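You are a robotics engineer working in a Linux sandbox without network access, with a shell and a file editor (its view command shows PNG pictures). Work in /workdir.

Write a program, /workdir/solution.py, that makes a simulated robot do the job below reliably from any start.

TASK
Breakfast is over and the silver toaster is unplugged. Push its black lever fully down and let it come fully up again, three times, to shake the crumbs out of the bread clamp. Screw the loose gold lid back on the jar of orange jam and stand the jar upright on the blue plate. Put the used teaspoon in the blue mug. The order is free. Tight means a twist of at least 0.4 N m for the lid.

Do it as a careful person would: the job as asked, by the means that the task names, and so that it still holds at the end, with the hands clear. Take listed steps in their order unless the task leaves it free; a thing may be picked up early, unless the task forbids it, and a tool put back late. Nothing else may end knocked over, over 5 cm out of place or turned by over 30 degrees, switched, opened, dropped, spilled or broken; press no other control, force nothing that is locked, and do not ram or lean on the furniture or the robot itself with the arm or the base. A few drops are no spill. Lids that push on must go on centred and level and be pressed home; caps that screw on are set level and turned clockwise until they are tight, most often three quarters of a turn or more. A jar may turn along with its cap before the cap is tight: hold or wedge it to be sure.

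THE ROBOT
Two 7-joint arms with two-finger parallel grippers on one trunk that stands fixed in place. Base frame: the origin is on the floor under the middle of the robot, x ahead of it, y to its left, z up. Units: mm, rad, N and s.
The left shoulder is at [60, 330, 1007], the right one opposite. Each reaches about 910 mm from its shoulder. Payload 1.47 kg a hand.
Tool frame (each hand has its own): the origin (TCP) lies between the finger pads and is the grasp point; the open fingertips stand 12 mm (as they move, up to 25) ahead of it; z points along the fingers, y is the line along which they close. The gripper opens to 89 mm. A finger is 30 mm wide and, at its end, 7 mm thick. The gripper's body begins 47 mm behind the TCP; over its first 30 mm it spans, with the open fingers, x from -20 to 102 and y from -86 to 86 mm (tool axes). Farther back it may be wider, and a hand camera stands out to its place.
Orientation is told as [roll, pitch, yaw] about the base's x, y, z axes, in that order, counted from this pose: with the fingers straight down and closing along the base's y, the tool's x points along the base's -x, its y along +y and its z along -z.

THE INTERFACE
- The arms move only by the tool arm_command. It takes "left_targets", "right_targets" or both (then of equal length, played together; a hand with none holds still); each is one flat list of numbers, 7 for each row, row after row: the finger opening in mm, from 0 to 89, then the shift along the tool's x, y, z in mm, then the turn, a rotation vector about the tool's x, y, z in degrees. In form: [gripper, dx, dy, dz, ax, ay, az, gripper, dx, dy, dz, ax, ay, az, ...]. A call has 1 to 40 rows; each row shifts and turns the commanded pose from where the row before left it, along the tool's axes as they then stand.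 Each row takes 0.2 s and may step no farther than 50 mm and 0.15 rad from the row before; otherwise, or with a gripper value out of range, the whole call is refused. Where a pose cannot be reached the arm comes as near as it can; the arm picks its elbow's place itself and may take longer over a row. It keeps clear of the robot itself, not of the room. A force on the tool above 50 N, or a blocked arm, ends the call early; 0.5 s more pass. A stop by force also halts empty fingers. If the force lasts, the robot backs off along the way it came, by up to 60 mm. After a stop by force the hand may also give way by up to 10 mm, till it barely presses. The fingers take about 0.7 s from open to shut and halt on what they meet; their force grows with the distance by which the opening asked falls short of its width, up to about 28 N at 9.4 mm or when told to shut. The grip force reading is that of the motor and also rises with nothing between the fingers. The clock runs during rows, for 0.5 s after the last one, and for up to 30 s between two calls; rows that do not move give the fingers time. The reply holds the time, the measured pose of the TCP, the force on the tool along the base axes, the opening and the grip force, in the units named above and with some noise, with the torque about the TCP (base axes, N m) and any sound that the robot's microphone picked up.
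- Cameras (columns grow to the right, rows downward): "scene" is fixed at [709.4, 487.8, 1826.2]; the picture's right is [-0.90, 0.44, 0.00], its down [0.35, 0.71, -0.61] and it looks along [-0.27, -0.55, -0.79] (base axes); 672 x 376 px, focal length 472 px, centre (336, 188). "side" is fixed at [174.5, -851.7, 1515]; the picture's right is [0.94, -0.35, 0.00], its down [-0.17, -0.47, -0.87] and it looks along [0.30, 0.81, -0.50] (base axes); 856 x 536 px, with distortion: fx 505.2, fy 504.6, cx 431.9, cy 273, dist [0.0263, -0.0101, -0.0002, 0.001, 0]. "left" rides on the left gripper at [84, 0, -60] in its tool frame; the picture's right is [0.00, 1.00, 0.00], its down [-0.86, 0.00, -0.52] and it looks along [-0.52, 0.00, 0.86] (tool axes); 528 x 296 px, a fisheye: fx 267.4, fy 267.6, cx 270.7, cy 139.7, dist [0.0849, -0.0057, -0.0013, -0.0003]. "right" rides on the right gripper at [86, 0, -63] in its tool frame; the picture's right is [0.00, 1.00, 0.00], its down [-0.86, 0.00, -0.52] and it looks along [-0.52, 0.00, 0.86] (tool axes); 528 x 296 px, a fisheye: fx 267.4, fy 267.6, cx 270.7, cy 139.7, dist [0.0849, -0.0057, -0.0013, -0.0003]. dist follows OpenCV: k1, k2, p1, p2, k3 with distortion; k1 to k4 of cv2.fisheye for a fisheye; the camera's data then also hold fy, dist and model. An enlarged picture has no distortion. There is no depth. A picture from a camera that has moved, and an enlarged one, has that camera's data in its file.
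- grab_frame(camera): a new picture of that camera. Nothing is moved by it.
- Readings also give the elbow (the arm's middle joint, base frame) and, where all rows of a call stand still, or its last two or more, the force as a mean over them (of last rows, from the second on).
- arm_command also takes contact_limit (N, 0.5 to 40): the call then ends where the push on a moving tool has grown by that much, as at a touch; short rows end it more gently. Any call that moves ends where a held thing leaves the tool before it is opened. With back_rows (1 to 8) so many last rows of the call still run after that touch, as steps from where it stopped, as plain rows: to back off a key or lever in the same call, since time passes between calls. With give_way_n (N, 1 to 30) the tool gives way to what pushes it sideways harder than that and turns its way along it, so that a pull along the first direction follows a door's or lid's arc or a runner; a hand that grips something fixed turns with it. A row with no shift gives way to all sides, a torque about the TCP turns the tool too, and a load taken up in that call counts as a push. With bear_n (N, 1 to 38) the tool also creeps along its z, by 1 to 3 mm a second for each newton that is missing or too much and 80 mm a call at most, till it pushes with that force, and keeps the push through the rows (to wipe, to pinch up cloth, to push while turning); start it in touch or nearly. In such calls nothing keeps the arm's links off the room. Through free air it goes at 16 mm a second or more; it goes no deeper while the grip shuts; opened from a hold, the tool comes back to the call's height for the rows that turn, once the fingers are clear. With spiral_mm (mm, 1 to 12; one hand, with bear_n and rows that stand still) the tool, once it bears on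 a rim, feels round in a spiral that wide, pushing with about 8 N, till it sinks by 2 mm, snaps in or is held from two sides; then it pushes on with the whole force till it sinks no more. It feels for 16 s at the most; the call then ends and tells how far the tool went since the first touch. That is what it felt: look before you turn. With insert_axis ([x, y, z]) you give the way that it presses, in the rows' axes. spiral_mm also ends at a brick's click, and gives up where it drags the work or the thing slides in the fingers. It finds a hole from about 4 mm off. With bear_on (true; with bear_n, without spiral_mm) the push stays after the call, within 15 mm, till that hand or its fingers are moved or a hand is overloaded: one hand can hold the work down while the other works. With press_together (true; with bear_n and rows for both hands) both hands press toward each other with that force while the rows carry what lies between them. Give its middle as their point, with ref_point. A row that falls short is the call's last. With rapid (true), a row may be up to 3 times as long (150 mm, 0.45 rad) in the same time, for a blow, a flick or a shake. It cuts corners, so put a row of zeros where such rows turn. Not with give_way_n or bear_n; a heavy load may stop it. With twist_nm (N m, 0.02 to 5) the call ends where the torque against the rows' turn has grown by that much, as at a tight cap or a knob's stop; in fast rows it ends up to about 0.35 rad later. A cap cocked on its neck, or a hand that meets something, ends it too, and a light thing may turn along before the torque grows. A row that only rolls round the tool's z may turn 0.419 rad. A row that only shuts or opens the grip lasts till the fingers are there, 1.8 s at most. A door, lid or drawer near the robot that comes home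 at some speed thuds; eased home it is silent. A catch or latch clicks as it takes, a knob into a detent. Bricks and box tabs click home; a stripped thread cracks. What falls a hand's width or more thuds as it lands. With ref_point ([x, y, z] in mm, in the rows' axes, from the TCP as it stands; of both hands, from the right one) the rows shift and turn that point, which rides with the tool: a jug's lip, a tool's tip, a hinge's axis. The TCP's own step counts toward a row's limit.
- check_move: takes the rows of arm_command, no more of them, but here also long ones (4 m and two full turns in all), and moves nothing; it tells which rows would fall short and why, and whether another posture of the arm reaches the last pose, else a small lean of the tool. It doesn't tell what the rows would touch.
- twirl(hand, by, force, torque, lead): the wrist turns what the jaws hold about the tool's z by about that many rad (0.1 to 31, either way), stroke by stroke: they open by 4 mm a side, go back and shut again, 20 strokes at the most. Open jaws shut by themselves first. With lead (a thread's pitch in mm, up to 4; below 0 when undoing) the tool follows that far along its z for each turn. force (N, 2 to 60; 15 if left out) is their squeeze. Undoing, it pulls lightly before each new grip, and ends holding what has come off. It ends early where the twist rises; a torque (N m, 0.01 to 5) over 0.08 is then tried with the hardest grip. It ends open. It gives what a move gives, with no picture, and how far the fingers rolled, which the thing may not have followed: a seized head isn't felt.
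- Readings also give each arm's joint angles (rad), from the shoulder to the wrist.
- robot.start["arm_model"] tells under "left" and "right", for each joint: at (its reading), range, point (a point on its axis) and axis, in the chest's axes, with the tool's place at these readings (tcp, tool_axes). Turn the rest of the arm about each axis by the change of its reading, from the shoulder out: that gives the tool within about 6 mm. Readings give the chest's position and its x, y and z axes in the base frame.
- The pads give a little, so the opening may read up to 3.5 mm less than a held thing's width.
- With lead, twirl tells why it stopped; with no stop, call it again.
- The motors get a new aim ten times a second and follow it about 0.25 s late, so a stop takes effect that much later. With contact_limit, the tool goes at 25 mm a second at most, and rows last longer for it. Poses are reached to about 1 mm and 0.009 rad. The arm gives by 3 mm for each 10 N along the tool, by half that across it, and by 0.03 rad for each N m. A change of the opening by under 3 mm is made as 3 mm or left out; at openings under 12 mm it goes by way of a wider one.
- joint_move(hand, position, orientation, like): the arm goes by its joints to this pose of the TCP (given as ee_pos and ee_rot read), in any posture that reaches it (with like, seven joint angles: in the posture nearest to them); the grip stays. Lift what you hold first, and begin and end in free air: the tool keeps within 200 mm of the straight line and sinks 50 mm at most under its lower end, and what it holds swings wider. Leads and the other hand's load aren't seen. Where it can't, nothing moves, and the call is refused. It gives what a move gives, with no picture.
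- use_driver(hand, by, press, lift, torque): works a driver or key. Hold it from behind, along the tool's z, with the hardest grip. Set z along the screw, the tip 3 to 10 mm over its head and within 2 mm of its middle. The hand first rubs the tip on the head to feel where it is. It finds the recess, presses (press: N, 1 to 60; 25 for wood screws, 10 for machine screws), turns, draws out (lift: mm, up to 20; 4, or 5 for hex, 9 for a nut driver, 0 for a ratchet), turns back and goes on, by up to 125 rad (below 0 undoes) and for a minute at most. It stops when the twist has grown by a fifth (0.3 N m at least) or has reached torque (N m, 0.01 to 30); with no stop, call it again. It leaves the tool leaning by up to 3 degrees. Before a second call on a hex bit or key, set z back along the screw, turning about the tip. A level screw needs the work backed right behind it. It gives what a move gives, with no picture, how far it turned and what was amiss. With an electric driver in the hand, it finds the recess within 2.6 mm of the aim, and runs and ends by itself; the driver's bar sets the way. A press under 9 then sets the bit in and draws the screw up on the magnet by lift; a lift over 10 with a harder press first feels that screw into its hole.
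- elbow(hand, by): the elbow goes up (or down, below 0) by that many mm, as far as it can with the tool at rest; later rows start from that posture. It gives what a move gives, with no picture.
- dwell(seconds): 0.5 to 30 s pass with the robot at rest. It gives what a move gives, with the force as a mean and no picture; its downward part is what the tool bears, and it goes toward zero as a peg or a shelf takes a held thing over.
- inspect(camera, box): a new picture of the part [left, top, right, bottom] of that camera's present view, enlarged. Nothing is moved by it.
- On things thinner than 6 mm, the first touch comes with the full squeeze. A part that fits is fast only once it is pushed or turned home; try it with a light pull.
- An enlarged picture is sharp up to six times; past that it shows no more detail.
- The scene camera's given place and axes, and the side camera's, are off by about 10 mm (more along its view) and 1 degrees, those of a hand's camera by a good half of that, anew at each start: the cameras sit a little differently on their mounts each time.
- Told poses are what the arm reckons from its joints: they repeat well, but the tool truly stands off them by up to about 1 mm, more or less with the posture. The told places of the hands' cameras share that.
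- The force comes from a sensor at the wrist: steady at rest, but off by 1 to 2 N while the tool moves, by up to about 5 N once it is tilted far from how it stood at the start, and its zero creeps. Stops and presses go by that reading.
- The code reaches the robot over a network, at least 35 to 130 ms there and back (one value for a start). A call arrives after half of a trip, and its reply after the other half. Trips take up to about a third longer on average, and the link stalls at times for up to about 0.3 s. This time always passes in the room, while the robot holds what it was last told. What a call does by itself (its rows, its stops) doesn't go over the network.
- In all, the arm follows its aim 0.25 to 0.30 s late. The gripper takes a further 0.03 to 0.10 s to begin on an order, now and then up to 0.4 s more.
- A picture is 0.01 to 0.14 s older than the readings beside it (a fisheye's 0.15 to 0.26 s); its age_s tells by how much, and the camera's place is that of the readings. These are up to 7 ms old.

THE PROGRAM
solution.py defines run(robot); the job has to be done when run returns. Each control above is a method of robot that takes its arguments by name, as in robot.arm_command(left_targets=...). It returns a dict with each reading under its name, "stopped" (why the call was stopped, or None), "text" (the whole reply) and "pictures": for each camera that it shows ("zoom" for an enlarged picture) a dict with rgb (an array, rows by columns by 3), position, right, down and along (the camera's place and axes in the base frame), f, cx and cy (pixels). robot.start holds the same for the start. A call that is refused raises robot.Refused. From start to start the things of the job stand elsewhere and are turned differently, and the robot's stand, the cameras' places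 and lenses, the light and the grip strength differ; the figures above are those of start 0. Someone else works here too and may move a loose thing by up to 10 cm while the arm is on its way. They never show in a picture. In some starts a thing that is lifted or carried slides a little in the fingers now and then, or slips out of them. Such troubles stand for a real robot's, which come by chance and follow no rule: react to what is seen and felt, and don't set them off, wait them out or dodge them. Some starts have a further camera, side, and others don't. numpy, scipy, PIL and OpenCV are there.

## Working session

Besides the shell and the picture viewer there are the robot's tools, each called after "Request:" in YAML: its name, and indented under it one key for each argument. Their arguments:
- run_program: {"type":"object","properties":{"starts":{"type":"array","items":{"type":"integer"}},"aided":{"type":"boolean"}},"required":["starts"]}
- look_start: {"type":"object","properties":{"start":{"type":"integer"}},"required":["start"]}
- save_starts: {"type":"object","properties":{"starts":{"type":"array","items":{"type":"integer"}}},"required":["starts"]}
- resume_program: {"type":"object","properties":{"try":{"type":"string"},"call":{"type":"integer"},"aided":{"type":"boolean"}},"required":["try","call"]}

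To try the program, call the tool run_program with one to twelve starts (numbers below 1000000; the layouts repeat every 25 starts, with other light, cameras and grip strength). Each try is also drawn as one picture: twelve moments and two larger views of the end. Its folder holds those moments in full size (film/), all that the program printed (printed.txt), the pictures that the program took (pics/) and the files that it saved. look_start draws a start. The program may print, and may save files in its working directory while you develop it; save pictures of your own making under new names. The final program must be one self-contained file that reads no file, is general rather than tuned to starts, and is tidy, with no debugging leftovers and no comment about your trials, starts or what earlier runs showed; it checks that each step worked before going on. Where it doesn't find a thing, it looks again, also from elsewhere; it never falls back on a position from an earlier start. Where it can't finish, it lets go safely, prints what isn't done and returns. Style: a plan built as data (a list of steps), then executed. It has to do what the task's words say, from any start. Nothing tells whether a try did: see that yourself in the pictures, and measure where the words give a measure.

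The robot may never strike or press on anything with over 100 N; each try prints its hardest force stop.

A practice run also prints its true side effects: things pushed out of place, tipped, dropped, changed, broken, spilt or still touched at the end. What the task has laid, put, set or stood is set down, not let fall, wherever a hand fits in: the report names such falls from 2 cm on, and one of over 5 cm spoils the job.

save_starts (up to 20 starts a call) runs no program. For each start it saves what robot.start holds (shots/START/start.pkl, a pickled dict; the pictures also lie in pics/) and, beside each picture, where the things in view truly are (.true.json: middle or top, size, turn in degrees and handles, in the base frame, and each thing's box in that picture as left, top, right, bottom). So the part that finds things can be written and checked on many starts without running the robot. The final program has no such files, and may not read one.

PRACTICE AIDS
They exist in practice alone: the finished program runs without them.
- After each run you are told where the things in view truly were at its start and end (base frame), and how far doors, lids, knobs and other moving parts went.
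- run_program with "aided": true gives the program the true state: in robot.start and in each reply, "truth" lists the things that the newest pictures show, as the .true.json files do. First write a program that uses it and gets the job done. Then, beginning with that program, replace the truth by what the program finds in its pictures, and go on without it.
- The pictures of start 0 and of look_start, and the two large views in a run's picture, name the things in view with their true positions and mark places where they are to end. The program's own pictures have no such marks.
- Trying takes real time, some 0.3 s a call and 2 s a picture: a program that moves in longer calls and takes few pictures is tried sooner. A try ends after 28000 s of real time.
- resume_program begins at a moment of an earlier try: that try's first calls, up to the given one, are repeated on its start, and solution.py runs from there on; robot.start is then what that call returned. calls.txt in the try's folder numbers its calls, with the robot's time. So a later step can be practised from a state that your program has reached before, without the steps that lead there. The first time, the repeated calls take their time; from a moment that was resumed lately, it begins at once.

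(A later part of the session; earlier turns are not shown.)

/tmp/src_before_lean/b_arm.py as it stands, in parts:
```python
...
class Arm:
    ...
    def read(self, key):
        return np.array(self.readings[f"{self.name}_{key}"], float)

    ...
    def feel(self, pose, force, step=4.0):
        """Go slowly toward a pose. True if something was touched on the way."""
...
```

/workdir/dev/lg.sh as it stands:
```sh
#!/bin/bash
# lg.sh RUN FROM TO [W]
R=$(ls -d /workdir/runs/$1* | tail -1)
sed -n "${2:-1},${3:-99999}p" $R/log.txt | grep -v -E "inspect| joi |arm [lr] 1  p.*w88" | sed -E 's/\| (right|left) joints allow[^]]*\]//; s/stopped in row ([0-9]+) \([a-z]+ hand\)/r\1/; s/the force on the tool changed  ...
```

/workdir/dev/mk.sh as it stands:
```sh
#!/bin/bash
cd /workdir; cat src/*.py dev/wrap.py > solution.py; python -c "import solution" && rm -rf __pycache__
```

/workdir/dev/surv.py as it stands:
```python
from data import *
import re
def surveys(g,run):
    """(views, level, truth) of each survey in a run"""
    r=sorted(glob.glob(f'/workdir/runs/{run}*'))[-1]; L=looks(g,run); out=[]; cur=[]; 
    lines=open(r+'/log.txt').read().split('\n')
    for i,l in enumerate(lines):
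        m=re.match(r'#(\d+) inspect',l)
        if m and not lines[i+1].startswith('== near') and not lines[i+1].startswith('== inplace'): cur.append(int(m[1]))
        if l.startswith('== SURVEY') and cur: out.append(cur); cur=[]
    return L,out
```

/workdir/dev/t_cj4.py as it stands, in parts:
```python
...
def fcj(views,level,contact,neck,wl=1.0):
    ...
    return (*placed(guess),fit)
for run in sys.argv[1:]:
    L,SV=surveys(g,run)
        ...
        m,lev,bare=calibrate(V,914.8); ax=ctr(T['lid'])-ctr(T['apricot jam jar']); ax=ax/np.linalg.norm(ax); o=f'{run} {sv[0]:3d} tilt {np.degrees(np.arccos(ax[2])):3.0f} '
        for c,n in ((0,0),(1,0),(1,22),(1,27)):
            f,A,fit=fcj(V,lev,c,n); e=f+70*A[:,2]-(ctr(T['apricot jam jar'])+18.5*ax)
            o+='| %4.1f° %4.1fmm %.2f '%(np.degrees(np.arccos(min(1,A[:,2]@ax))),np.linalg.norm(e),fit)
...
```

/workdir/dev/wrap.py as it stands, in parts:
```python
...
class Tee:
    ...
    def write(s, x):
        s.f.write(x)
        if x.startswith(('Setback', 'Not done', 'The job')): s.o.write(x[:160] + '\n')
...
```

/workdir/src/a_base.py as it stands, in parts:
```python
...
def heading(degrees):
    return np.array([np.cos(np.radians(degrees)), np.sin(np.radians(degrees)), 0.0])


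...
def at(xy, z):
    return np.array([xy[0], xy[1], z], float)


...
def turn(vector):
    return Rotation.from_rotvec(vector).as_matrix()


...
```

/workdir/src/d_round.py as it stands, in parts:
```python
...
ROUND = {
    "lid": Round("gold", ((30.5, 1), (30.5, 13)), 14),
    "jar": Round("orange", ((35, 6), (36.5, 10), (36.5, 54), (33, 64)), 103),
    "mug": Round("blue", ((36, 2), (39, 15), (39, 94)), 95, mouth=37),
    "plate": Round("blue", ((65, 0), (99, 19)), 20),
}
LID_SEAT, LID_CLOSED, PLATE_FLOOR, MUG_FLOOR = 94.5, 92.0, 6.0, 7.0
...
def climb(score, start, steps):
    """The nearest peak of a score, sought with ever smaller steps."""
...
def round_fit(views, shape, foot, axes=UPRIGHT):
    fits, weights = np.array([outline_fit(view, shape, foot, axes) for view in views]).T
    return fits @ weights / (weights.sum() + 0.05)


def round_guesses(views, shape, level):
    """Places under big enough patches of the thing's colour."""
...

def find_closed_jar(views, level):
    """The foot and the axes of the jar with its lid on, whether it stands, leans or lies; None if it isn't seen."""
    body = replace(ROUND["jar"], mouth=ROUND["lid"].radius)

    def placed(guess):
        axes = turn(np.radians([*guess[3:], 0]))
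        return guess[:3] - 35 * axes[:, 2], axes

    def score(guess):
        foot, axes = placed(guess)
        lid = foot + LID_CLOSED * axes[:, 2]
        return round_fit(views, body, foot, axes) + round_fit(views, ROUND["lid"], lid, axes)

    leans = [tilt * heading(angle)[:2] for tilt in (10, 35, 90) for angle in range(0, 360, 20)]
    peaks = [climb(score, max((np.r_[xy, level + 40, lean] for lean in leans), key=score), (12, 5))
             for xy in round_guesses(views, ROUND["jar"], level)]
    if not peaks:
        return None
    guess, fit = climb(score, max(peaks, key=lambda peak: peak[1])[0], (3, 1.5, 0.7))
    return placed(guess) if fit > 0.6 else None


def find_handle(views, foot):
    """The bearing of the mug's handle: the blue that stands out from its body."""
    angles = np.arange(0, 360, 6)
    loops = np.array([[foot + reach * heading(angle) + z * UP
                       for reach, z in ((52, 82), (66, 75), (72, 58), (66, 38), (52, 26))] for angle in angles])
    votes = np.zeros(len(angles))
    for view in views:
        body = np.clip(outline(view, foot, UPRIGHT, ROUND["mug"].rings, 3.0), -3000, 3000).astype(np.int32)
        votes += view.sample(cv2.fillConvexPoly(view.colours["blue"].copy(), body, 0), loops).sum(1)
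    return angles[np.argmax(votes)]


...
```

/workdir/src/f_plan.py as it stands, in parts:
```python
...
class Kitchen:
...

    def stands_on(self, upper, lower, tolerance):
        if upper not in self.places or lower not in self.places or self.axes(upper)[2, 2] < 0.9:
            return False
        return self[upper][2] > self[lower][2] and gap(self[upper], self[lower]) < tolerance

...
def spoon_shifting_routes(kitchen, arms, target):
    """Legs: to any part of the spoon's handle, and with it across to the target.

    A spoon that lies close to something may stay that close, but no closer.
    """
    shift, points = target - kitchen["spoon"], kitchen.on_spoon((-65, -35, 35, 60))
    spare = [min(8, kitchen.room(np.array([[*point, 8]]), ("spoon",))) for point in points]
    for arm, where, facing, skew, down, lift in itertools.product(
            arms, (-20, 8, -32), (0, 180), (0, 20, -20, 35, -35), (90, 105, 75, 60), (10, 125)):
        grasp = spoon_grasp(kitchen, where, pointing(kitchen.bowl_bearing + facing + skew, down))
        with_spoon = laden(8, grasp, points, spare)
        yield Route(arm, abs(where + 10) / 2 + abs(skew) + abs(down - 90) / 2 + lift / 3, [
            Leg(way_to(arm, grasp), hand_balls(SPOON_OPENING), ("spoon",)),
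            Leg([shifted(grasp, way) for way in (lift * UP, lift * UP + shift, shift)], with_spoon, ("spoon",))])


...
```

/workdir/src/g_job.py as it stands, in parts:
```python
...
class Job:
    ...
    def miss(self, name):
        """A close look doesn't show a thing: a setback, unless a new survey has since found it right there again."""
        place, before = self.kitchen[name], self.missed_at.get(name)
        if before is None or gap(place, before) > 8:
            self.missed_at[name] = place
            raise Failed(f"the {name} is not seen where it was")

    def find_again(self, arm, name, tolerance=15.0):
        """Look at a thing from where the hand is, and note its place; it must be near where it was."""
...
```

```bash
cd /workdir/dev; python - <<'EOF'
s=open('t_cj4.py').read()
a,b=s.index('def fcj'),s.index('for run in')
s=s[:a]+'''def fcj(views,level,pivot,pen,multi,nm=False):
    body = replace(ROUND["jar"], mouth=ROUND["lid"].radius)
    def placed(guess):
        axes = turn(np.radians([*guess[3:], 0]))
        return guess[:3] - pivot * axes[:, 2], axes
    def score(guess):
        foot, axes = placed(guess); low=foot[2]-34*np.linalg.norm(axes[:2,2])-level
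        return round_fit(views, body, foot, axes) + round_fit(views, ROUND["lid"], foot + LID_CLOSED * axes[:, 2], axes)-pen*(max(0,-low-2)+max(0,low-14))
    leans = [tilt * heading(angle)[:2] for tilt in (10, 35, 90) for angle in range(0, 360, 20)]
    starts=[np.r_[at(xy,level+42)+(pivot-35)*turn(np.radians([*lean,0]))[:,2],lean] for xy in round_guesses(views, ROUND["jar"], level) for lean in leans]
    peaks = [climb(score, s, (12, 5)) for s in sorted(starts,key=score)[-multi:]]
    guess, fit = climb(score, max(peaks, key=lambda peak: peak[1])[0], (3, 1.5, 0.7))
    if nm:
        r=optimize.minimize(lambda g:-score(g),guess,method='Nelder-Mead',options=dict(initial_simplex=guess+np.r_[np.zeros((1,5)),6*np.eye(5)],xatol=.3,fatol=1e-3)); guess,fit=r.x,-r.fun
    return (*placed(guess),fit)
'''+s[b:]
s=s.replace("for c,n in ((0,0),(1,0),(1,22),(1,27)):","for c in ((35,.01,4),(100,.01,4),(100,.01,4,True),(70,.01,4)):").replace("fcj(V,lev,c,n)","fcj(V,lev,*c)")
open('t_cj4.py','w').write(s)
EOF
(python t_cj4.py 033_start100 034_start100 035_start101 032_start104 > /tmp/o1 &  python t_cj4.py 036_start104 032_start103 032_start105 > /tmp/o2; wait); cat /tmp/o1 /tmp/o2
```

```text
033_start100   3 tilt   0 |  1.4°  2.0mm 1.42 |  0.6°  2.3mm 1.42 |  1.2°  2.2mm 1.42 |  1.2°  2.3mm 1.42 
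033_start100  72 tilt  90 |  2.6°  2.8mm 0.88 |  2.3°  1.2mm 0.89 |  2.4°  1.3mm 0.90 |  5.9°  3.3mm 0.89 
034_start100   3 tilt   0 |  4.9°  4.6mm 1.36 |  1.3°  1.9mm 1.42 |  1.3°  2.2mm 1.42 |  0.6°  2.1mm 1.41 
034_start100  72 tilt  90 |  3.2°  2.6mm 0.91 |  1.7°  2.8mm 0.92 |  1.5°  2.2mm 0.92 |  1.9°  3.0mm 0.91 
034_start100 113 tilt  90 |  0.2°  2.1mm 0.93 |  2.1°  0.9mm 0.92 |  2.1°  1.1mm 0.92 |  0.3°  1.9mm 0.93 
034_start100 171 tilt  85 |  0.7°  1.3mm 1.02 |  2.4°  2.0mm 1.02 |  2.5°  1.0mm 1.03 |  1.0°  0.9mm 1.03 
035_start101   3 tilt   0 |  0.9°  0.7mm 1.46 |  1.3°  0.9mm 1.46 |  1.0°  1.2mm 1.47 |  0.9°  1.1mm 1.46 
035_start101  68 tilt  90 |  1.4°  3.2mm 1.03 |  3.8°  2.0mm 1.04 |  3.0°  1.8mm 1.04 |  0.7°  2.7mm 1.03 
035_start101 123 tilt  23 |  2.5°  4.5mm 1.37 |  2.8°  4.8mm 1.37 |  2.6°  3.9mm 1.38 |  2.3°  1.0mm 1.36 
035_start101 178 tilt  21 |  1.8°  1.4mm 1.33 |  1.9°  1.6mm 1.33 |  2.0°  1.5mm 1.33 | 18.1°  7.9mm 1.27 
035_start101 233 tilt   0 |  6.2°  7.2mm 1.19 | 11.0°  7.1mm 1.22 | 10.6°  7.2mm 1.23 |  6.6°  6.4mm 1.20 
032_start104 122 tilt   0 |  4.3°  3.4mm 1.37 |  5.3°  3.9mm 1.37 |  4.3°  3.5mm 1.37 |  2.9°  2.6mm 1.36 
032_start104 178 tilt   0 |  6.5°  5.4mm 1.23 | 11.7°  6.6mm 1.25 | 12.0°  6.6mm 1.25 |  5.0°  4.7mm 1.24 
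032_start104 249 tilt   0 |  4.9°  4.6mm 1.23 | 11.6°  6.4mm 1.24 | 11.9°  6.7mm 1.25 |  4.8°  5.4mm 1.25 
032_start104 304 tilt   0 |  6.6°  3.1mm 1.28 |  7.7°  3.6mm 1.29 |  7.0°  3.4mm 1.29 |  6.8°  3.4mm 1.29 
032_start104 369 tilt   0 |  7.4°  3.6mm 1.29 |  7.7°  3.9mm 1.29 |  7.4°  3.7mm 1.29 |  6.8°  3.4mm 1.29 
036_start104   3 tilt   0 |  2.1°  2.5mm 1.36 |  4.8°  3.9mm 1.37 |  4.4°  3.5mm 1.37 |  4.7°  3.8mm 1.37 
036_start104  68 tilt  29 |  1.7°  2.0mm 1.42 |  1.5°  1.0mm 1.43 |  0.5°  1.3mm 1.43 |  0.5°  1.6mm 1.43 
036_start104 123 tilt  16 |  0.7°  1.8mm 1.34 |  1.3°  1.9mm 1.34 |  1.1°  2.0mm 1.35 |  1.1°  2.0mm 1.35 
036_start104 178 tilt   0 |  0.9°  0.9mm 1.35 |  1.0°  1.7mm 1.36 |  1.3°  1.3mm 1.36 |  1.2°  0.4mm 1.35 
036_start104 233 tilt   0 |  2.2°  1.3mm 1.21 |  4.3°  1.4mm 1.21 | 11.7°  5.5mm 1.25 |  7.7°  3.7mm 1.22 
032_start103 116 tilt   0 |  7.4°  5.2mm 1.35 |  0.1°  1.6mm 1.46 |  0.1°  1.8mm 1.46 |  0.2°  1.9mm 1.46 
032_start103 168 tilt  21 |  0.5°  3.2mm 1.30 |  2.7°  4.3mm 1.30 |  1.5°  3.0mm 1.30 |  2.5°  3.3mm 1.30 
032_start103 215 tilt  21 |  0.4°  3.8mm 1.45 |  1.0°  4.1mm 1.45 |  1.3°  4.0mm 1.45 |  0.3°  4.1mm 1.45 
032_start103 262 tilt  21 |  6.1°  3.7mm 1.39 |  6.5°  4.6mm 1.39 |  6.4°  4.4mm 1.40 |  6.2°  4.4mm 1.38 
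032_start103 309 tilt  21 |  2.5°  2.9mm 1.35 |  2.4°  2.7mm 1.35 |  2.1°  2.6mm 1.35 |  1.9°  2.6mm 1.34 
032_start103 381 tilt  21 |  2.6°  3.1mm 1.35 |  2.4°  2.7mm 1.35 |  2.1°  2.7mm 1.35 |  2.5°  2.0mm 1.33 
032_start103 446 tilt  21 |  2.0°  1.8mm 1.34 |  1.8°  2.6mm 1.35 |  1.8°  2.6mm 1.35 |  1.3°  2.4mm 1.35 
032_start105 169 tilt   0 |  5.7°  4.3mm 1.41 |  5.0°  3.6mm 1.41 |  5.3°  3.7mm 1.42 |  5.3°  3.9mm 1.42 
032_start105 225 tilt   0 |  3.5°  4.5mm 1.33 |  3.7°  6.0mm 1.35 |  2.0°  6.5mm 1.36 |  3.0°  3.2mm 1.35 
032_start105 299 tilt   0 |  3.0°  2.5mm 1.34 |  2.1°  6.1mm 1.35 |  2.0°  6.7mm 1.36 |  3.0°  2.6mm 1.34 
032_start105 364 tilt   0 |  7.9° 13.8mm 1.23 |  2.5°  6.9mm 1.35 |  2.4°  7.0mm 1.35 |  3.7°  2.9mm 1.34 
```

```bash
cd /workdir; python - <<'EOF'
d = 'src/d_round.py'
s = open(d).read()
a, b = s.index('def find_closed_jar'), s.index('def find_handle')
s = s[:a] + '''def find_closed_jar(views, level):
    """The foot and the axes of the jar with its lid on, whether it stands, leans or lies; None if it isn't seen."""
    body, lid = replace(ROUND["jar"], mouth=ROUND["lid"].radius), ROUND["lid"]

    def placed(guess):
        axes = turn(np.radians([*guess[3:], 0]))
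        return guess[:3] - 35 * axes[:, 2], axes

    def score(guess):
        foot, axes = placed(guess)
        lowest = foot[2] - 34 * np.hypot(*axes[:2, 2]) - level
        fit = round_fit(views, body, foot, axes) + round_fit(views, lid, foot + LID_CLOSED * axes[:, 2], axes)
        return fit - abs(lowest - np.clip(lowest, -2, 14)) / 100

    guesses = [np.r_[xy, level + 42, tilt * heading(angle)[:2]] for xy in round_guesses(views, body, level)
               for tilt in (10, 35, 90) for angle in range(0, 360, 20)]
    peaks = [climb(score, guess, (12, 5)) for guess in sorted(guesses, key=score)[-4:]]
    if not peaks:
        return None
    guess, fit = climb(score, max(peaks, key=lambda peak: peak[1])[0], (3, 1.5, 0.7))
    return placed(guess) if fit > 0.6 else None


''' + s[b:]
open(d, 'w').write(s)
EOF
dev/mk.sh; echo "FORCED = []" >> solution.py; cat dev/force_jar.py >> solution.py; sed -n 162,170p runs/032_start103/calls.txt | tr '\n' ';'
```

```text
162 310.8 s arm_command;163 312.3 s arm_command;164 314.8 s joint_move;165 315.6 s arm_command;166 320.6 s joint_move;167 321.5 s arm_command;168 321.5 s inspect;169 323.0 s joint_move;170 323.8 s arm_command;
```

Request:
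resume_program:
  try: "032_start103"
  call: 165
  aided: true

```text
start 103: the program ran to its end; ended at 493 s after 96 calls; force stops 0; side effects: none; picture: runs/037_start103/film.png
truly, at the start (base frame, mm): toaster lever middle [881.0, 70.0, 1041.0], slid to -0.0 (shut 0.0, open 76.0); apricot jam jar middle [464.0, 134.0, 966.0], turned -179.0 degrees; side plate top [491.0, 312.0, 921.0], turned 88.0 degrees; teaspoon middle [682.0, -100.0, 922.0], turned 79.0 degrees; mug blue top [472.0, -186.0, 922.0], turned -176.0 degrees; mug middle [454.0, -187.0, 962.0], turned -176.0 degrees; side plate middle [491.0, 312.0, 925.0], turned 88.0 degrees; lid middle [500.0, 20.0, 922.0], turned -90.0 degrees
truly, at the end (base frame, mm): toaster lever middle [881.0, 70.0, 1041.0], slid to -0.0 (shut 0.0, open 76.0); apricot jam jar middle [492.0, 312.0, 973.0], turned 107.0 degrees; side plate top [492.0, 311.0, 921.0], turned 85.0 degrees; teaspoon middle [682.0, -100.0, 922.0], turned 79.0 degrees; mug blue top [472.0, -186.0, 922.0], turned -176.0 degrees; lid middle [492.0, 312.0, 1021.0], turned 110.0 degrees; third tripod leg middle [405.0, 585.0, 958.0], turned to 2.7 degrees (shut 0.0, open 52.0); second tripod leg middle [408.0, 572.0, 928.0], turned to 2.2 degrees (shut 0.0, open 52.0); first tripod leg middle [404.0, 615.0, 930.0], turned to 7.7 degrees (shut 0.0, open 52.0); side plate middle [492.0, 311.0, 925.0], turned 85.0 degrees; mug middle [454.0, -187.0, 962.0], turned -176.0 degrees
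truly, parts that move: toaster lever slides from 0 (shut) to 76 (open) mm: -0 at the start, -0 to -0 on the way, -0 at the end; third tripod leg turns from 0 (shut) to 52 (open) degrees: 2.7 at the start, 2.7 to 2.7 on the way, 2.7 at the end; second tripod leg turns from 0 (shut) to 52 (open) degrees: 2.2 at the start, 2.2 to 2.2 on the way, 2.2 at the end; first tripod leg turns from 0 (shut) to 52 (open) degrees: 7.7 at the start, 7.7 to 7.7 on the way, 7.7 at the end; kettle lid turns from 0 (shut) to 82 (open) degrees: -0 at the start, -0 to -0 on the way, -0 at the end; kettle switch turns from 0 (shut) to 14 (open) degrees: 0 at the start, 0 to 0 on the way, 0 at the end; toaster browning dial turns from 0 (shut) to 250 (open) degrees: 100 at the start, 100 to 100 on the way, 100 at the end; toaster cancel button slides from 0 (shut) to 2 (open) mm: -0 at the start, -0 to -0 on the way, -0 at the end
Setback-no: lean [0.06, 0.39, 0.92] true [0.04, 0.35, 0.92] jar [481.0, 249.0, 979.0] d 64
Setback-no: lean None true [0.0, 0.0, 1.0] jar [492.0, 312.0, 973.0] d 1
The job is done.
```

```bash
cd /workdir; dev/mk.sh; echo "FORCED = [(5, 25, 46)]" >> solution.py; cat dev/force_jar.py >> solution.py; grep -m1 -n -A3 "^11[0-9] .*inspect" runs/032_start102/calls.txt | head -1;  grep -m1 -n "^16[0-9] .*inspect" runs/032_start105/calls.txt
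```

```text
118:118 219.8 s inspect
169:169 313.4 s inspect
```

Request:
resume_program:
  try: "032_start102"
  call: 115
  aided: true

```text
start 102: the program ran to its end; ended at 486 s after 152 calls; force stops 0; side effects: none; picture: runs/038_start102/film.png
truly, at the start (base frame, mm): toaster lever middle [831.0, 20.0, 1041.0], slid to -0.0 (shut 0.0, open 76.0); apricot jam jar middle [617.0, -96.0, 966.0], turned 20.0 degrees; side plate top [415.0, 163.0, 921.0], turned -13.0 degrees; teaspoon middle [462.0, -287.0, 922.0], turned 91.0 degrees; third tripod leg middle [355.0, 535.0, 958.0], turned to 2.7 degrees (shut 0.0, open 52.0); first tripod leg middle [354.0, 565.0, 930.0], turned to 7.7 degrees (shut 0.0, open 52.0); second tripod leg middle [358.0, 522.0, 928.0], turned to 2.2 degrees (shut 0.0, open 52.0); phone tripod middle [541.0, 560.0, 948.0], turned 97.0 degrees; tripod extension middle [590.0, 565.0, 951.0], slid to 0.0 (shut 0.0, open 150.0); mug middle [452.0, -489.0, 962.0], turned -139.0 degrees; tripod thumb screw middle [678.0, 604.0, 956.0], turned to 0.0 degrees (shut 0.0, open 120.0); phone clamp jaw middle [714.0, 580.0, 991.0], slid to -0.0 (shut 0.0, open 28.0); lid middle [450.0, -30.0, 922.0], turned -90.0 degrees; tripod head middle [703.0, 578.0, 947.0], turned to 85.0 degrees (shut 0.0, open 85.0)
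truly, at the end (base frame, mm): toaster lever middle [831.0, 20.0, 1041.0], slid to -0.0 (shut 0.0, open 76.0); apricot jam jar middle [422.0, 160.0, 973.0], turned 87.0 degrees; side plate top [415.0, 163.0, 921.0], turned -13.0 degrees; teaspoon middle [462.0, -287.0, 922.0], turned 91.0 degrees; third tripod leg middle [355.0, 535.0, 958.0], turned to 2.7 degrees (shut 0.0, open 52.0); mug middle [452.0, -489.0, 962.0], turned -139.0 degrees; second tripod leg middle [358.0, 522.0, 928.0], turned to 2.2 degrees (shut 0.0, open 52.0); first tripod leg middle [354.0, 565.0, 930.0], turned to 7.7 degrees (shut 0.0, open 52.0); lid middle [422.0, 160.0, 1021.0], turned 76.0 degrees; phone tripod middle [541.0, 560.0, 948.0], turned 97.0 degrees
truly, parts that move: toaster lever slides from 0 (shut) to 76 (open) mm: -0 at the start, -0 to -0 on the way, -0 at the end; third tripod leg turns from 0 (shut) to 52 (open) degrees: 2.7 at the start, 2.7 to 2.7 on the way, 2.7 at the end; first tripod leg turns from 0 (shut) to 52 (open) degrees: 7.7 at the start, 7.7 to 7.7 on the way, 7.7 at the end; second tripod leg turns from 0 (shut) to 52 (open) degrees: 2.2 at the start, 2.2 to 2.2 on the way, 2.2 at the end; tripod extension slides from 0 (shut) to 150 (open) mm: 0 at the start, 0 to 0 on the way, 0 at the end; tripod thumb screw turns from 0 (shut) to 120 (open) degrees: 0 at the start, 0 to 0 on the way, 0 at the end; phone clamp jaw slides from 0 (shut) to 28 (open) mm: -0 at the start, -0 to -0 on the way, -0 at the end; tripod head turns from 0 (shut) to 85 (open) degrees: 85 at the start, 85 to 85 on the way, 85 at the end
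Setback-no: lean None true [0.0, 0.0, 1.02] jar [617.0, -96.0, 966.0] d 328
Setback: FORCED DROP (5, 25, 46) at d=6
Setback-no: lean [0.06, -0.14, 0.99] true [0.02, -0.06, 1.0] jar [399.0, 202.0, 974.0] d 42
Setback-no: lean None true [0.0, 0.0, 1.0] jar [422.0, 160.0, 973.0] d 8
The job is done.
```

Request:
resume_program:
  try: "032_start105"
  call: 166
  aided: true

```text
start 105: the program ran to its end; ended at 594 s after 152 calls; force stops 0; side effects: none; picture: runs/039_start105/film.png
truly, at the start (base frame, mm): toaster lever middle [881.0, 120.0, 1041.0], slid to -0.0 (shut 0.0, open 76.0); apricot jam jar middle [709.0, 53.0, 966.0], turned 57.0 degrees; side plate top [509.0, 466.0, 921.0], turned -6.0 degrees; teaspoon middle [411.0, -63.0, 922.0], turned 63.0 degrees; mug blue top [733.0, -250.0, 922.0], turned 82.0 degrees; lid middle [500.0, 70.0, 922.0], turned -90.0 degrees
truly, at the end (base frame, mm): toaster lever middle [881.0, 120.0, 1041.0], slid to -0.0 (shut 0.0, open 76.0); apricot jam jar middle [512.0, 463.0, 973.0], turned 92.0 degrees; side plate top [509.0, 466.0, 921.0], turned -7.0 degrees; teaspoon middle [411.0, -63.0, 922.0], turned 63.0 degrees; mug blue top [733.0, -250.0, 922.0], turned 82.0 degrees; lid middle [512.0, 463.0, 1021.0], turned 59.0 degrees; third tripod leg middle [405.0, 635.0, 958.0], turned to 2.7 degrees (shut 0.0, open 52.0); second tripod leg middle [408.0, 622.0, 928.0], turned to 2.2 degrees (shut 0.0, open 52.0); side plate middle [509.0, 466.0, 925.0], turned -7.0 degrees; first tripod leg middle [404.0, 665.0, 930.0], turned to 7.7 degrees (shut 0.0, open 52.0)
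truly, parts that move: toaster lever slides from 0 (shut) to 76 (open) mm: -0 at the start, -0 to -0 on the way, -0 at the end; third tripod leg turns from 0 (shut) to 52 (open) degrees: 2.7 at the start, 2.7 to 2.7 on the way, 2.7 at the end; second tripod leg turns from 0 (shut) to 52 (open) degrees: 2.2 at the start, 2.2 to 2.2 on the way, 2.2 at the end; first tripod leg turns from 0 (shut) to 52 (open) degrees: 7.7 at the start, 7.7 to 7.7 on the way, 7.7 at the end; kettle switch turns from 0 (shut) to 14 (open) degrees: 0 at the start, 0 to 0 on the way, 0 at the end; kettle lid turns from 0 (shut) to 82 (open) degrees: -0 at the start, -0 to -0 on the way, -0 at the end; toaster browning dial turns from 0 (shut) to 250 (open) degrees: 100 at the start, 100 to 100 on the way, 100 at the end; kitchen scale tare button slides from 0 (shut) to 2 (open) mm: -0 at the start, -0 to -0 on the way, -0 at the end
Setback-no: lean None true [0.0, 0.0, 1.02] jar [538.0, -61.0, 966.0] d 528
Setback: FORCED DROP (5, 25, 46) at d=22
Setback-no: lean [0.29, 0.14, 0.95] true [0.27, 0.17, 0.96] jar [456.0, 435.0, 978.0] d 61
Setback-no: lean None true [0.0, 0.0, 1.0] jar [512.0, 463.0, 973.0] d 4
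The job is done.
```

```bash
cd /workdir; dev/mk.sh; echo "FORCED = []" >> solution.py; cat dev/force_jar.py >> solution.py; for r in 033_start100 034_start100 035_start101; do head -1 runs/$r/calls.txt; tail -1 runs/$r/calls.txt; done
```

```text
1 5.3 s joint_move
215 404.0 s joint_move
1 5.3 s joint_move
372 712.8 s joint_move
1 5.3 s joint_move
429 797.9 s joint_move
```

Request:
resume_program:
  try: "034_start100"
  call: 183
  aided: true

```text
start 100: the program ran to its end; ended at 725 s after 193 calls; force stops 0; side effects: none; picture: runs/040_start100/film.png
truly, at the start (base frame, mm): toaster lever middle [881.0, 70.0, 1041.0], slid to -0.0 (shut 0.0, open 76.0); apricot jam jar middle [552.0, -107.0, 966.0], turned 132.0 degrees; side plate top [470.0, 205.0, 921.0], turned -168.0 degrees; teaspoon middle [430.0, -412.0, 922.0], turned -80.0 degrees; mug blue top [713.0, -156.0, 922.0], turned 72.0 degrees; side plate middle [470.0, 205.0, 925.0], turned -168.0 degrees; lid middle [500.0, 20.0, 922.0], turned -90.0 degrees
truly, at the end (base frame, mm): toaster lever middle [881.0, 70.0, 1041.0], slid to -0.0 (shut 0.0, open 76.0); apricot jam jar middle [468.0, 208.0, 973.0], turned -16.0 degrees; side plate top [470.0, 205.0, 921.0], turned -168.0 degrees; teaspoon middle [430.0, -412.0, 922.0], turned -80.0 degrees; mug blue top [713.0, -156.0, 922.0], turned 72.0 degrees; third tripod leg middle [405.0, 585.0, 958.0], turned to 2.7 degrees (shut 0.0, open 52.0); lid middle [468.0, 208.0, 1021.0], turned -139.0 degrees; second tripod leg middle [408.0, 572.0, 928.0], turned to 2.2 degrees (shut 0.0, open 52.0); first tripod leg middle [404.0, 615.0, 930.0], turned to 7.7 degrees (shut 0.0, open 52.0)
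truly, parts that move: toaster lever slides from 0 (shut) to 76 (open) mm: -0 at the start, -0 to -0 on the way, -0 at the end; third tripod leg turns from 0 (shut) to 52 (open) degrees: 2.7 at the start, 2.7 to 2.7 on the way, 2.7 at the end; second tripod leg turns from 0 (shut) to 52 (open) degrees: 2.2 at the start, 2.2 to 2.2 on the way, 2.2 at the end; first tripod leg turns from 0 (shut) to 52 (open) degrees: 7.7 at the start, 7.7 to 7.7 on the way, 7.7 at the end; kettle lid turns from 0 (shut) to 82 (open) degrees: -0 at the start, -0 to -0 on the way, -0 at the end; kettle switch turns from 0 (shut) to 14 (open) degrees: 0 at the start, 0 to 0 on the way, 0 at the end; toaster browning dial turns from 0 (shut) to 250 (open) degrees: 100 at the start, 100 to 100 on the way, 100 at the end; kitchen scale tare button slides from 0 (shut) to 2 (open) mm: -0 at the start, -0 to -0 on the way, -0 at the end
Setback-no: lean [0.12, 0.99, 0.04] true [0.12, 0.98, 0.0] jar [464.0, 193.0, 957.0] d 13
Setback: the lid is not seen where it was
Setback-no: lean [0.13, 0.99, 0.02] true [0.12, 0.98, 0.0] jar [464.0, 193.0, 957.0] d 13
Setback: the plate is not seen where it was
Setback-no: lean [0.12, 0.99, 0.03] true [0.12, 1.0, 0.0] jar [454.0, 193.0, 957.0] d 20
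Setback-no: lean None true [0.0, 0.0, 1.0] jar [468.0, 208.0, 973.0] d 4
The job is done.
```

Request:
resume_program:
  try: "033_start100"
  call: 215
  aided: true

```text
start 100: the program ran to its end; ended at 873 s after 246 calls; force stops 0; side effects: none; picture: runs/041_start100/film.png
truly, at the start (base frame, mm): toaster lever middle [881.0, 70.0, 1041.0], slid to -0.0 (shut 0.0, open 76.0); apricot jam jar middle [552.0, -107.0, 966.0], turned 132.0 degrees; side plate top [470.0, 205.0, 921.0], turned -168.0 degrees; teaspoon middle [430.0, -412.0, 922.0], turned -80.0 degrees; mug blue top [713.0, -156.0, 922.0], turned 72.0 degrees; side plate middle [470.0, 205.0, 925.0], turned -168.0 degrees; lid middle [500.0, 20.0, 922.0], turned -90.0 degrees
truly, at the end (base frame, mm): toaster lever middle [881.0, 70.0, 1041.0], slid to -0.0 (shut 0.0, open 76.0); apricot jam jar middle [466.0, 205.0, 973.0], turned -112.0 degrees; side plate top [468.0, 205.0, 921.0], turned -166.0 degrees; teaspoon middle [430.0, -412.0, 922.0], turned -80.0 degrees; mug blue top [713.0, -156.0, 922.0], turned 72.0 degrees; third tripod leg middle [405.0, 585.0, 958.0], turned to 2.7 degrees (shut 0.0, open 52.0); lid middle [466.0, 205.0, 1021.0], turned 126.0 degrees; second tripod leg middle [408.0, 572.0, 928.0], turned to 2.2 degrees (shut 0.0, open 52.0); first tripod leg middle [404.0, 615.0, 930.0], turned to 7.7 degrees (shut 0.0, open 52.0)
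truly, parts that move: toaster lever slides from 0 (shut) to 76 (open) mm: -0 at the start, -0 to -0 on the way, -0 at the end; third tripod leg turns from 0 (shut) to 52 (open) degrees: 2.7 at the start, 2.7 to 2.7 on the way, 2.7 at the end; second tripod leg turns from 0 (shut) to 52 (open) degrees: 2.2 at the start, 2.2 to 2.2 on the way, 2.2 at the end; first tripod leg turns from 0 (shut) to 52 (open) degrees: 7.7 at the start, 7.7 to 7.7 on the way, 7.7 at the end; kettle lid turns from 0 (shut) to 82 (open) degrees: -0 at the start, -0 to -0 on the way, -0 at the end; kettle switch turns from 0 (shut) to 14 (open) degrees: 0 at the start, 0 to 0 on the way, 0 at the end; toaster browning dial turns from 0 (shut) to 250 (open) degrees: 100 at the start, 100 to 100 on the way, 100 at the end; kitchen scale tare button slides from 0 (shut) to 2 (open) mm: -0 at the start, -0 to -0 on the way, -0 at the end
Setback-no: lean [0.43, -0.9, 0.01] true [0.44, -0.9, 0.0] jar [552.0, 25.0, 951.0] d 199
Setback: the lid is not seen where it was
Setback-no: lean [0.42, -0.9, 0.1] true [0.44, -0.9, 0.0] jar [552.0, 25.0, 951.0] d 199
Setback: the plate is not seen where it was
Setback-no: lean [0.51, -0.86, 0.04] true [0.5, -0.85, 0.0] jar [566.0, -5.0, 951.0] d 232
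Setback: the lid is not seen where it was
Setback-no: lean [0.51, -0.86, 0.06] true [0.5, -0.85, 0.0] jar [566.0, -5.0, 951.0] d 232
Setback-no: lean None true [0.0, 0.0, 1.0] jar [466.0, 205.0, 973.0] d 2
The job is done.
```

```bash
cd /workdir; for r in 040 041; do dev/lg.sh $r 1 9999 110 | grep -E "near|inplace|STEP|Setback:|contact_limit.: 3"; done; cd dev; grep -B1 -E "near lid None|inplace plate" ../runs/040*/log.txt ../runs/041*/log.txt | grep inspect | cut -c1-50
```

```text
#36 434s arm l 20 {'contact_limit': 3} p[500.1,-0.4,939.2] F[0.2,-0.1,0.5] T[0.0,-0.02,0.0] w0.0 STOP r16: tou
== STEP stand the jar on the blue plate
== near lid None
Setback: the lid is not seen where it was
== STEP stand the jar on the blue plate
== near lid [469.8,233.2,958.2] err [-0.2,-6.8]
== near lid [469.1,233.3,958.2] err [-0.9,-6.7]
== inplace lid 0.68
== inplace plate -0.0
Setback: the plate is not seen where it was
#101 569s arm l 37 {'contact_limit': 3} p[468.0,221.0,958.0] F[-2.5,1.4,-4.6] T[-0.12,-0.35,0.27] w69.8 STOP r
== STEP stand the jar on the blue plate
== near lid [459.4,233.9,957.7] err [-0.6,-7.1]
== near lid [459.8,233.9,957.7] err [-0.2,-7.1]
== inplace lid 0.67
== inplace plate 0.02
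#155 667s arm l 17 {'contact_limit': 3} p[468.8,207.1,1002.9] F[-2.5,2.1,-6.2] T[-0.4,-0.48,0.08] w71.6 STOP r
== STEP OK
#36 475s arm l 20 {'contact_limit': 3} p[439.8,-40.1,939.2] F[-0.4,0.4,0.6] T[-0.02,-0.04,0.01] w0.0 STOP r17:
== STEP stand the jar on the blue plate
== near lid [569.1,-11.3,948.8] err [-3.9,6.7]
== near lid [569.4,-11.2,948.8] err [-3.6,6.8]
== inplace lid 0.09
Setback: the lid is not seen where it was
== STEP stand the jar on the blue plate
== near lid [570.7,-12.2,955.6] err [-2.3,5.8]
== near lid [568.4,-13.2,955.6] err [-4.6,4.8]
== inplace lid 0.16
== inplace plate 0.05
Setback: the plate is not seen where it was
#109 623s arm r 39 {'contact_limit': 3} p[564.5,-2.7,983.3] F[0.9,-1.0,-1.3] T[0.02,0.0,0.0] w69.8 STOP r26: t
== STEP stand the jar on the blue plate
== near lid [585.7,-39.7,951.0] err [-4.3,6.3]
== near lid None
Setback: the lid is not seen where it was
== STEP stand the jar on the blue plate
== near lid [585.4,-40.7,951.7] err [-4.6,5.3]
== near lid [586.3,-40.1,951.7] err [-3.7,5.9]
== inplace lid -0.0
== inplace plate 0.0
#208 813s arm r 23 {'contact_limit': 3} p[468.5,206.4,991.0] F[-0.2,-0.5,-3.2] T[0.15,-0.07,0.1] w69.1 STOP r2
== STEP OK
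../runs/040_start100/log.txt-#46 inspect left
../runs/040_start100/log.txt-#98 inspect left
../runs/040_start100/log.txt-#154 inspect left
../runs/041_start100/log.txt-#106 inspect right
../runs/041_start100/log.txt-#154 inspect right
../runs/041_start100/log.txt-#207 inspect right
```

```bash
cd /workdir; python - <<'EOF'
def sub(path, old, new):
    s = open(path).read()
    assert s.count(old) == 1, (path, old, s.count(old))
    open(path, 'w').write(s.replace(old, new))
f = 'src/f_plan.py'
sub(f, '''    def stands_on(self, upper, lower, tolerance):
        if upper not in self.places or lower not in self.places or self.axes(upper)[2, 2] < 0.9:
''', '''    def lies(self, name):
        return self.axes(name)[2, 2] < 0.8

    def stands_on(self, upper, lower, tolerance):
        if upper not in self.places or lower not in self.places or self.lies(upper):
''')
g = 'src/g_job.py'
sub(g, '''        """A close look doesn't show a thing: a setback, unless a new survey has since found it right there again."""
        place, before''', '''        """A close look doesn't show a thing: a setback, unless a new survey has since found it right there again.

        The hand that stands a fallen jar up has its camera too low to tell; it goes by feel.
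        """
        if name in ("lid", "plate") and self.kitchen.lies("jar"):
            return
        place, before''')
EOF
cd dev; cat t_spd.py
```

```text
from t_plan import *
from multiprocessing import Pool
def make(s,seed):
    rng=np.random.default_rng(seed*100+s); K,arms=setup(s); P=K.places
    P['jar']=K['plate']+[0,0,6]; P['lid']=K['jar']+[0,0,95]; del P['spoon']; P['spoon']=at((0,0),915)
    pts=np.array([(x,y) for x in np.arange(K.edge+5,900,10) for y in np.arange(-450,330,10.)])
    for _ in range(1000):
        P['spoon']=K['mug']+heading(bearing(arms[1].chain.shoulder-K['mug'])+rng.uniform(-100,100))*rng.uniform(45,140); K.bowl_bearing=rng.uniform(-180,180)
        B=K.on_spoon(np.arange(-68,69,8))
        if B[:,0].min()>K.edge-20 and P['spoon'][0]>K.edge+20 and min(gap(b,K['mug'])-r for b,r in zip(B,np.interp(np.arange(-68,69,8),(-68,20,45,70),(42,41,52,41))))>0: break
    keep=[K.room(np.array([[*p,920,0]]))>0 and gap(p,P['lever']+[-28,195,0])>100 for p in pts]; K.bare=cKDTree(pts[keep])
    return K,arms
def case(a):
    K,arms=make(*a); t=time.time()
    r=choose(K,spoon_routes(K,arms)); fb=None
    if r is None: fb=route_to_lay_spoon(K,arms)
    al=heading(K.bowl_bearing); m=K['mug']-K['spoon']
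    return *a,r is not None,fb is not None,K['spoon'][:2].round().tolist(),round(K.bowl_bearing),'mug rel',round(m@al),round(np.cross(al,m)[2]),'hdl',round(wrap(K.handle_bearing-bearing(-m))),round(time.time()-t)
if __name__=='__main__':
    R=Pool(2).map(case,[(s,k) for s in range(25) for k in range(int(sys.argv[1]))],chunksize=1)
    print(len(R),'direct',sum(r[2] for r in R),'fallback',sum(r[3] for r in R))
    for r in R:
        if not r[2] and not r[3]: print(r)
```

```bash
cd /workdir/dev; cat t_spl.py | head -30; time python t_spl.py 4 | tail -12
```

```text
from t_plan import *
from multiprocessing import Pool
def case(a):
    s,seed=a; rng=np.random.default_rng(seed*100+s); K,arms=setup(s); P=K.places
    P['jar']=K['plate']+[0,0,6]; P['lid']=K['jar']+[0,0,95]; old,ob=P['spoon'],K.bowl_bearing
    for _ in range(300):
        P['spoon']=old+heading(rng.uniform(0,360))*rng.uniform(55,100); K.bowl_bearing=ob+rng.uniform(-15,15); B=np.array(K.blocks('spoon'))
        if (B[:,0]-B[:,4]).min()>K.edge-10 and K.room(np.c_[B[:,:2],np.full(len(B),920.),np.zeros(len(B))],('spoon',))>20: break
    if s==17 and seed==0: P['spoon']=at((462,-338),915); K.bowl_bearing=-124
    r=choose(K,spoon_routes(K,arms)); fb=None
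    if r is None and 'route_to_lay_spoon' in globals(): fb=route_to_lay_spoon(K,arms)
    al=heading(K.bowl_bearing); m=K['mug']-K['spoon']
    return s,seed,r is not None,fb is not None,P['spoon'][:2].round().tolist(),round(K.bowl_bearing),'mug rel',round(m@al),round(np.cross(al,m)[2])
if __name__=='__main__':
    R=Pool(os.cpu_count()).map(case,[(s,k) for s in range(25) for k in range(int(sys.argv[1]))],chunksize=1)
    print(len(R),'direct',sum(r[2] for r in R),'fallback',sum(r[3] for r in R))
    for r in R:
        if not r[2] and not r[3]: print(r)
100 direct 88 fallback 12
real	0m59.218s
user	1m56.846s
sys	0m0.285s
```

```bash
cd /workdir; sed -i 's/arms, (-20, 8, -32), (0, 180), (0, 20, -20, 35, -35), (90, 105, 75, 60), (10, 125)):/arms, (-20, 8, -32, -55), (0, 180), (0, 20, -20, 35, -35), (90, 105, 75, 60, 45), (10, 125)):/' src/f_plan.py; cd dev; time python t_spd.py 3
```

```text
75 direct 24 fallback 47
(4, 0, False, False, [750.0, -316.0], 171, 'mug rel', 26, -90, 'hdl', -7, 13)
(15, 2, False, False, [668.0, -386.0], 178, 'mug rel', -6, -49, 'hdl', 169, 20)
(22, 0, False, False, [706.0, -265.0], -148, 'mug rel', -36, 53, 'hdl', 26, 17)
(22, 1, False, False, [742.0, -348.0], -44, 'mug rel', -23, 57, 'hdl', -66, 20)
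real	2m35.257s
user	5m2.877s
sys	0m0.198s
```

```bash
cd /workdir; dev/mk.sh; sed -i "s/print('Setback-no: spoon', t\['centre'\], t\['yaw'\], t.get('tilt'), \(.*\))$/print(' '.join(map(str, ('Setback-no: spoon', t['centre'], t['yaw'], \1))))/" dev/force_drop.py; tail -2 dev/force_drop.py; cat dev/force_drop.py >> solution.py
```

```text
    _survey(self); t = TRUTH.get('teaspoon'); print(' '.join(map(str, ('Setback-no: spoon', t['centre'], t['yaw'], 'found' if 'spoon' in self.kitchen.places else 'NOT FOUND'))))
Job.survey = survey2
```

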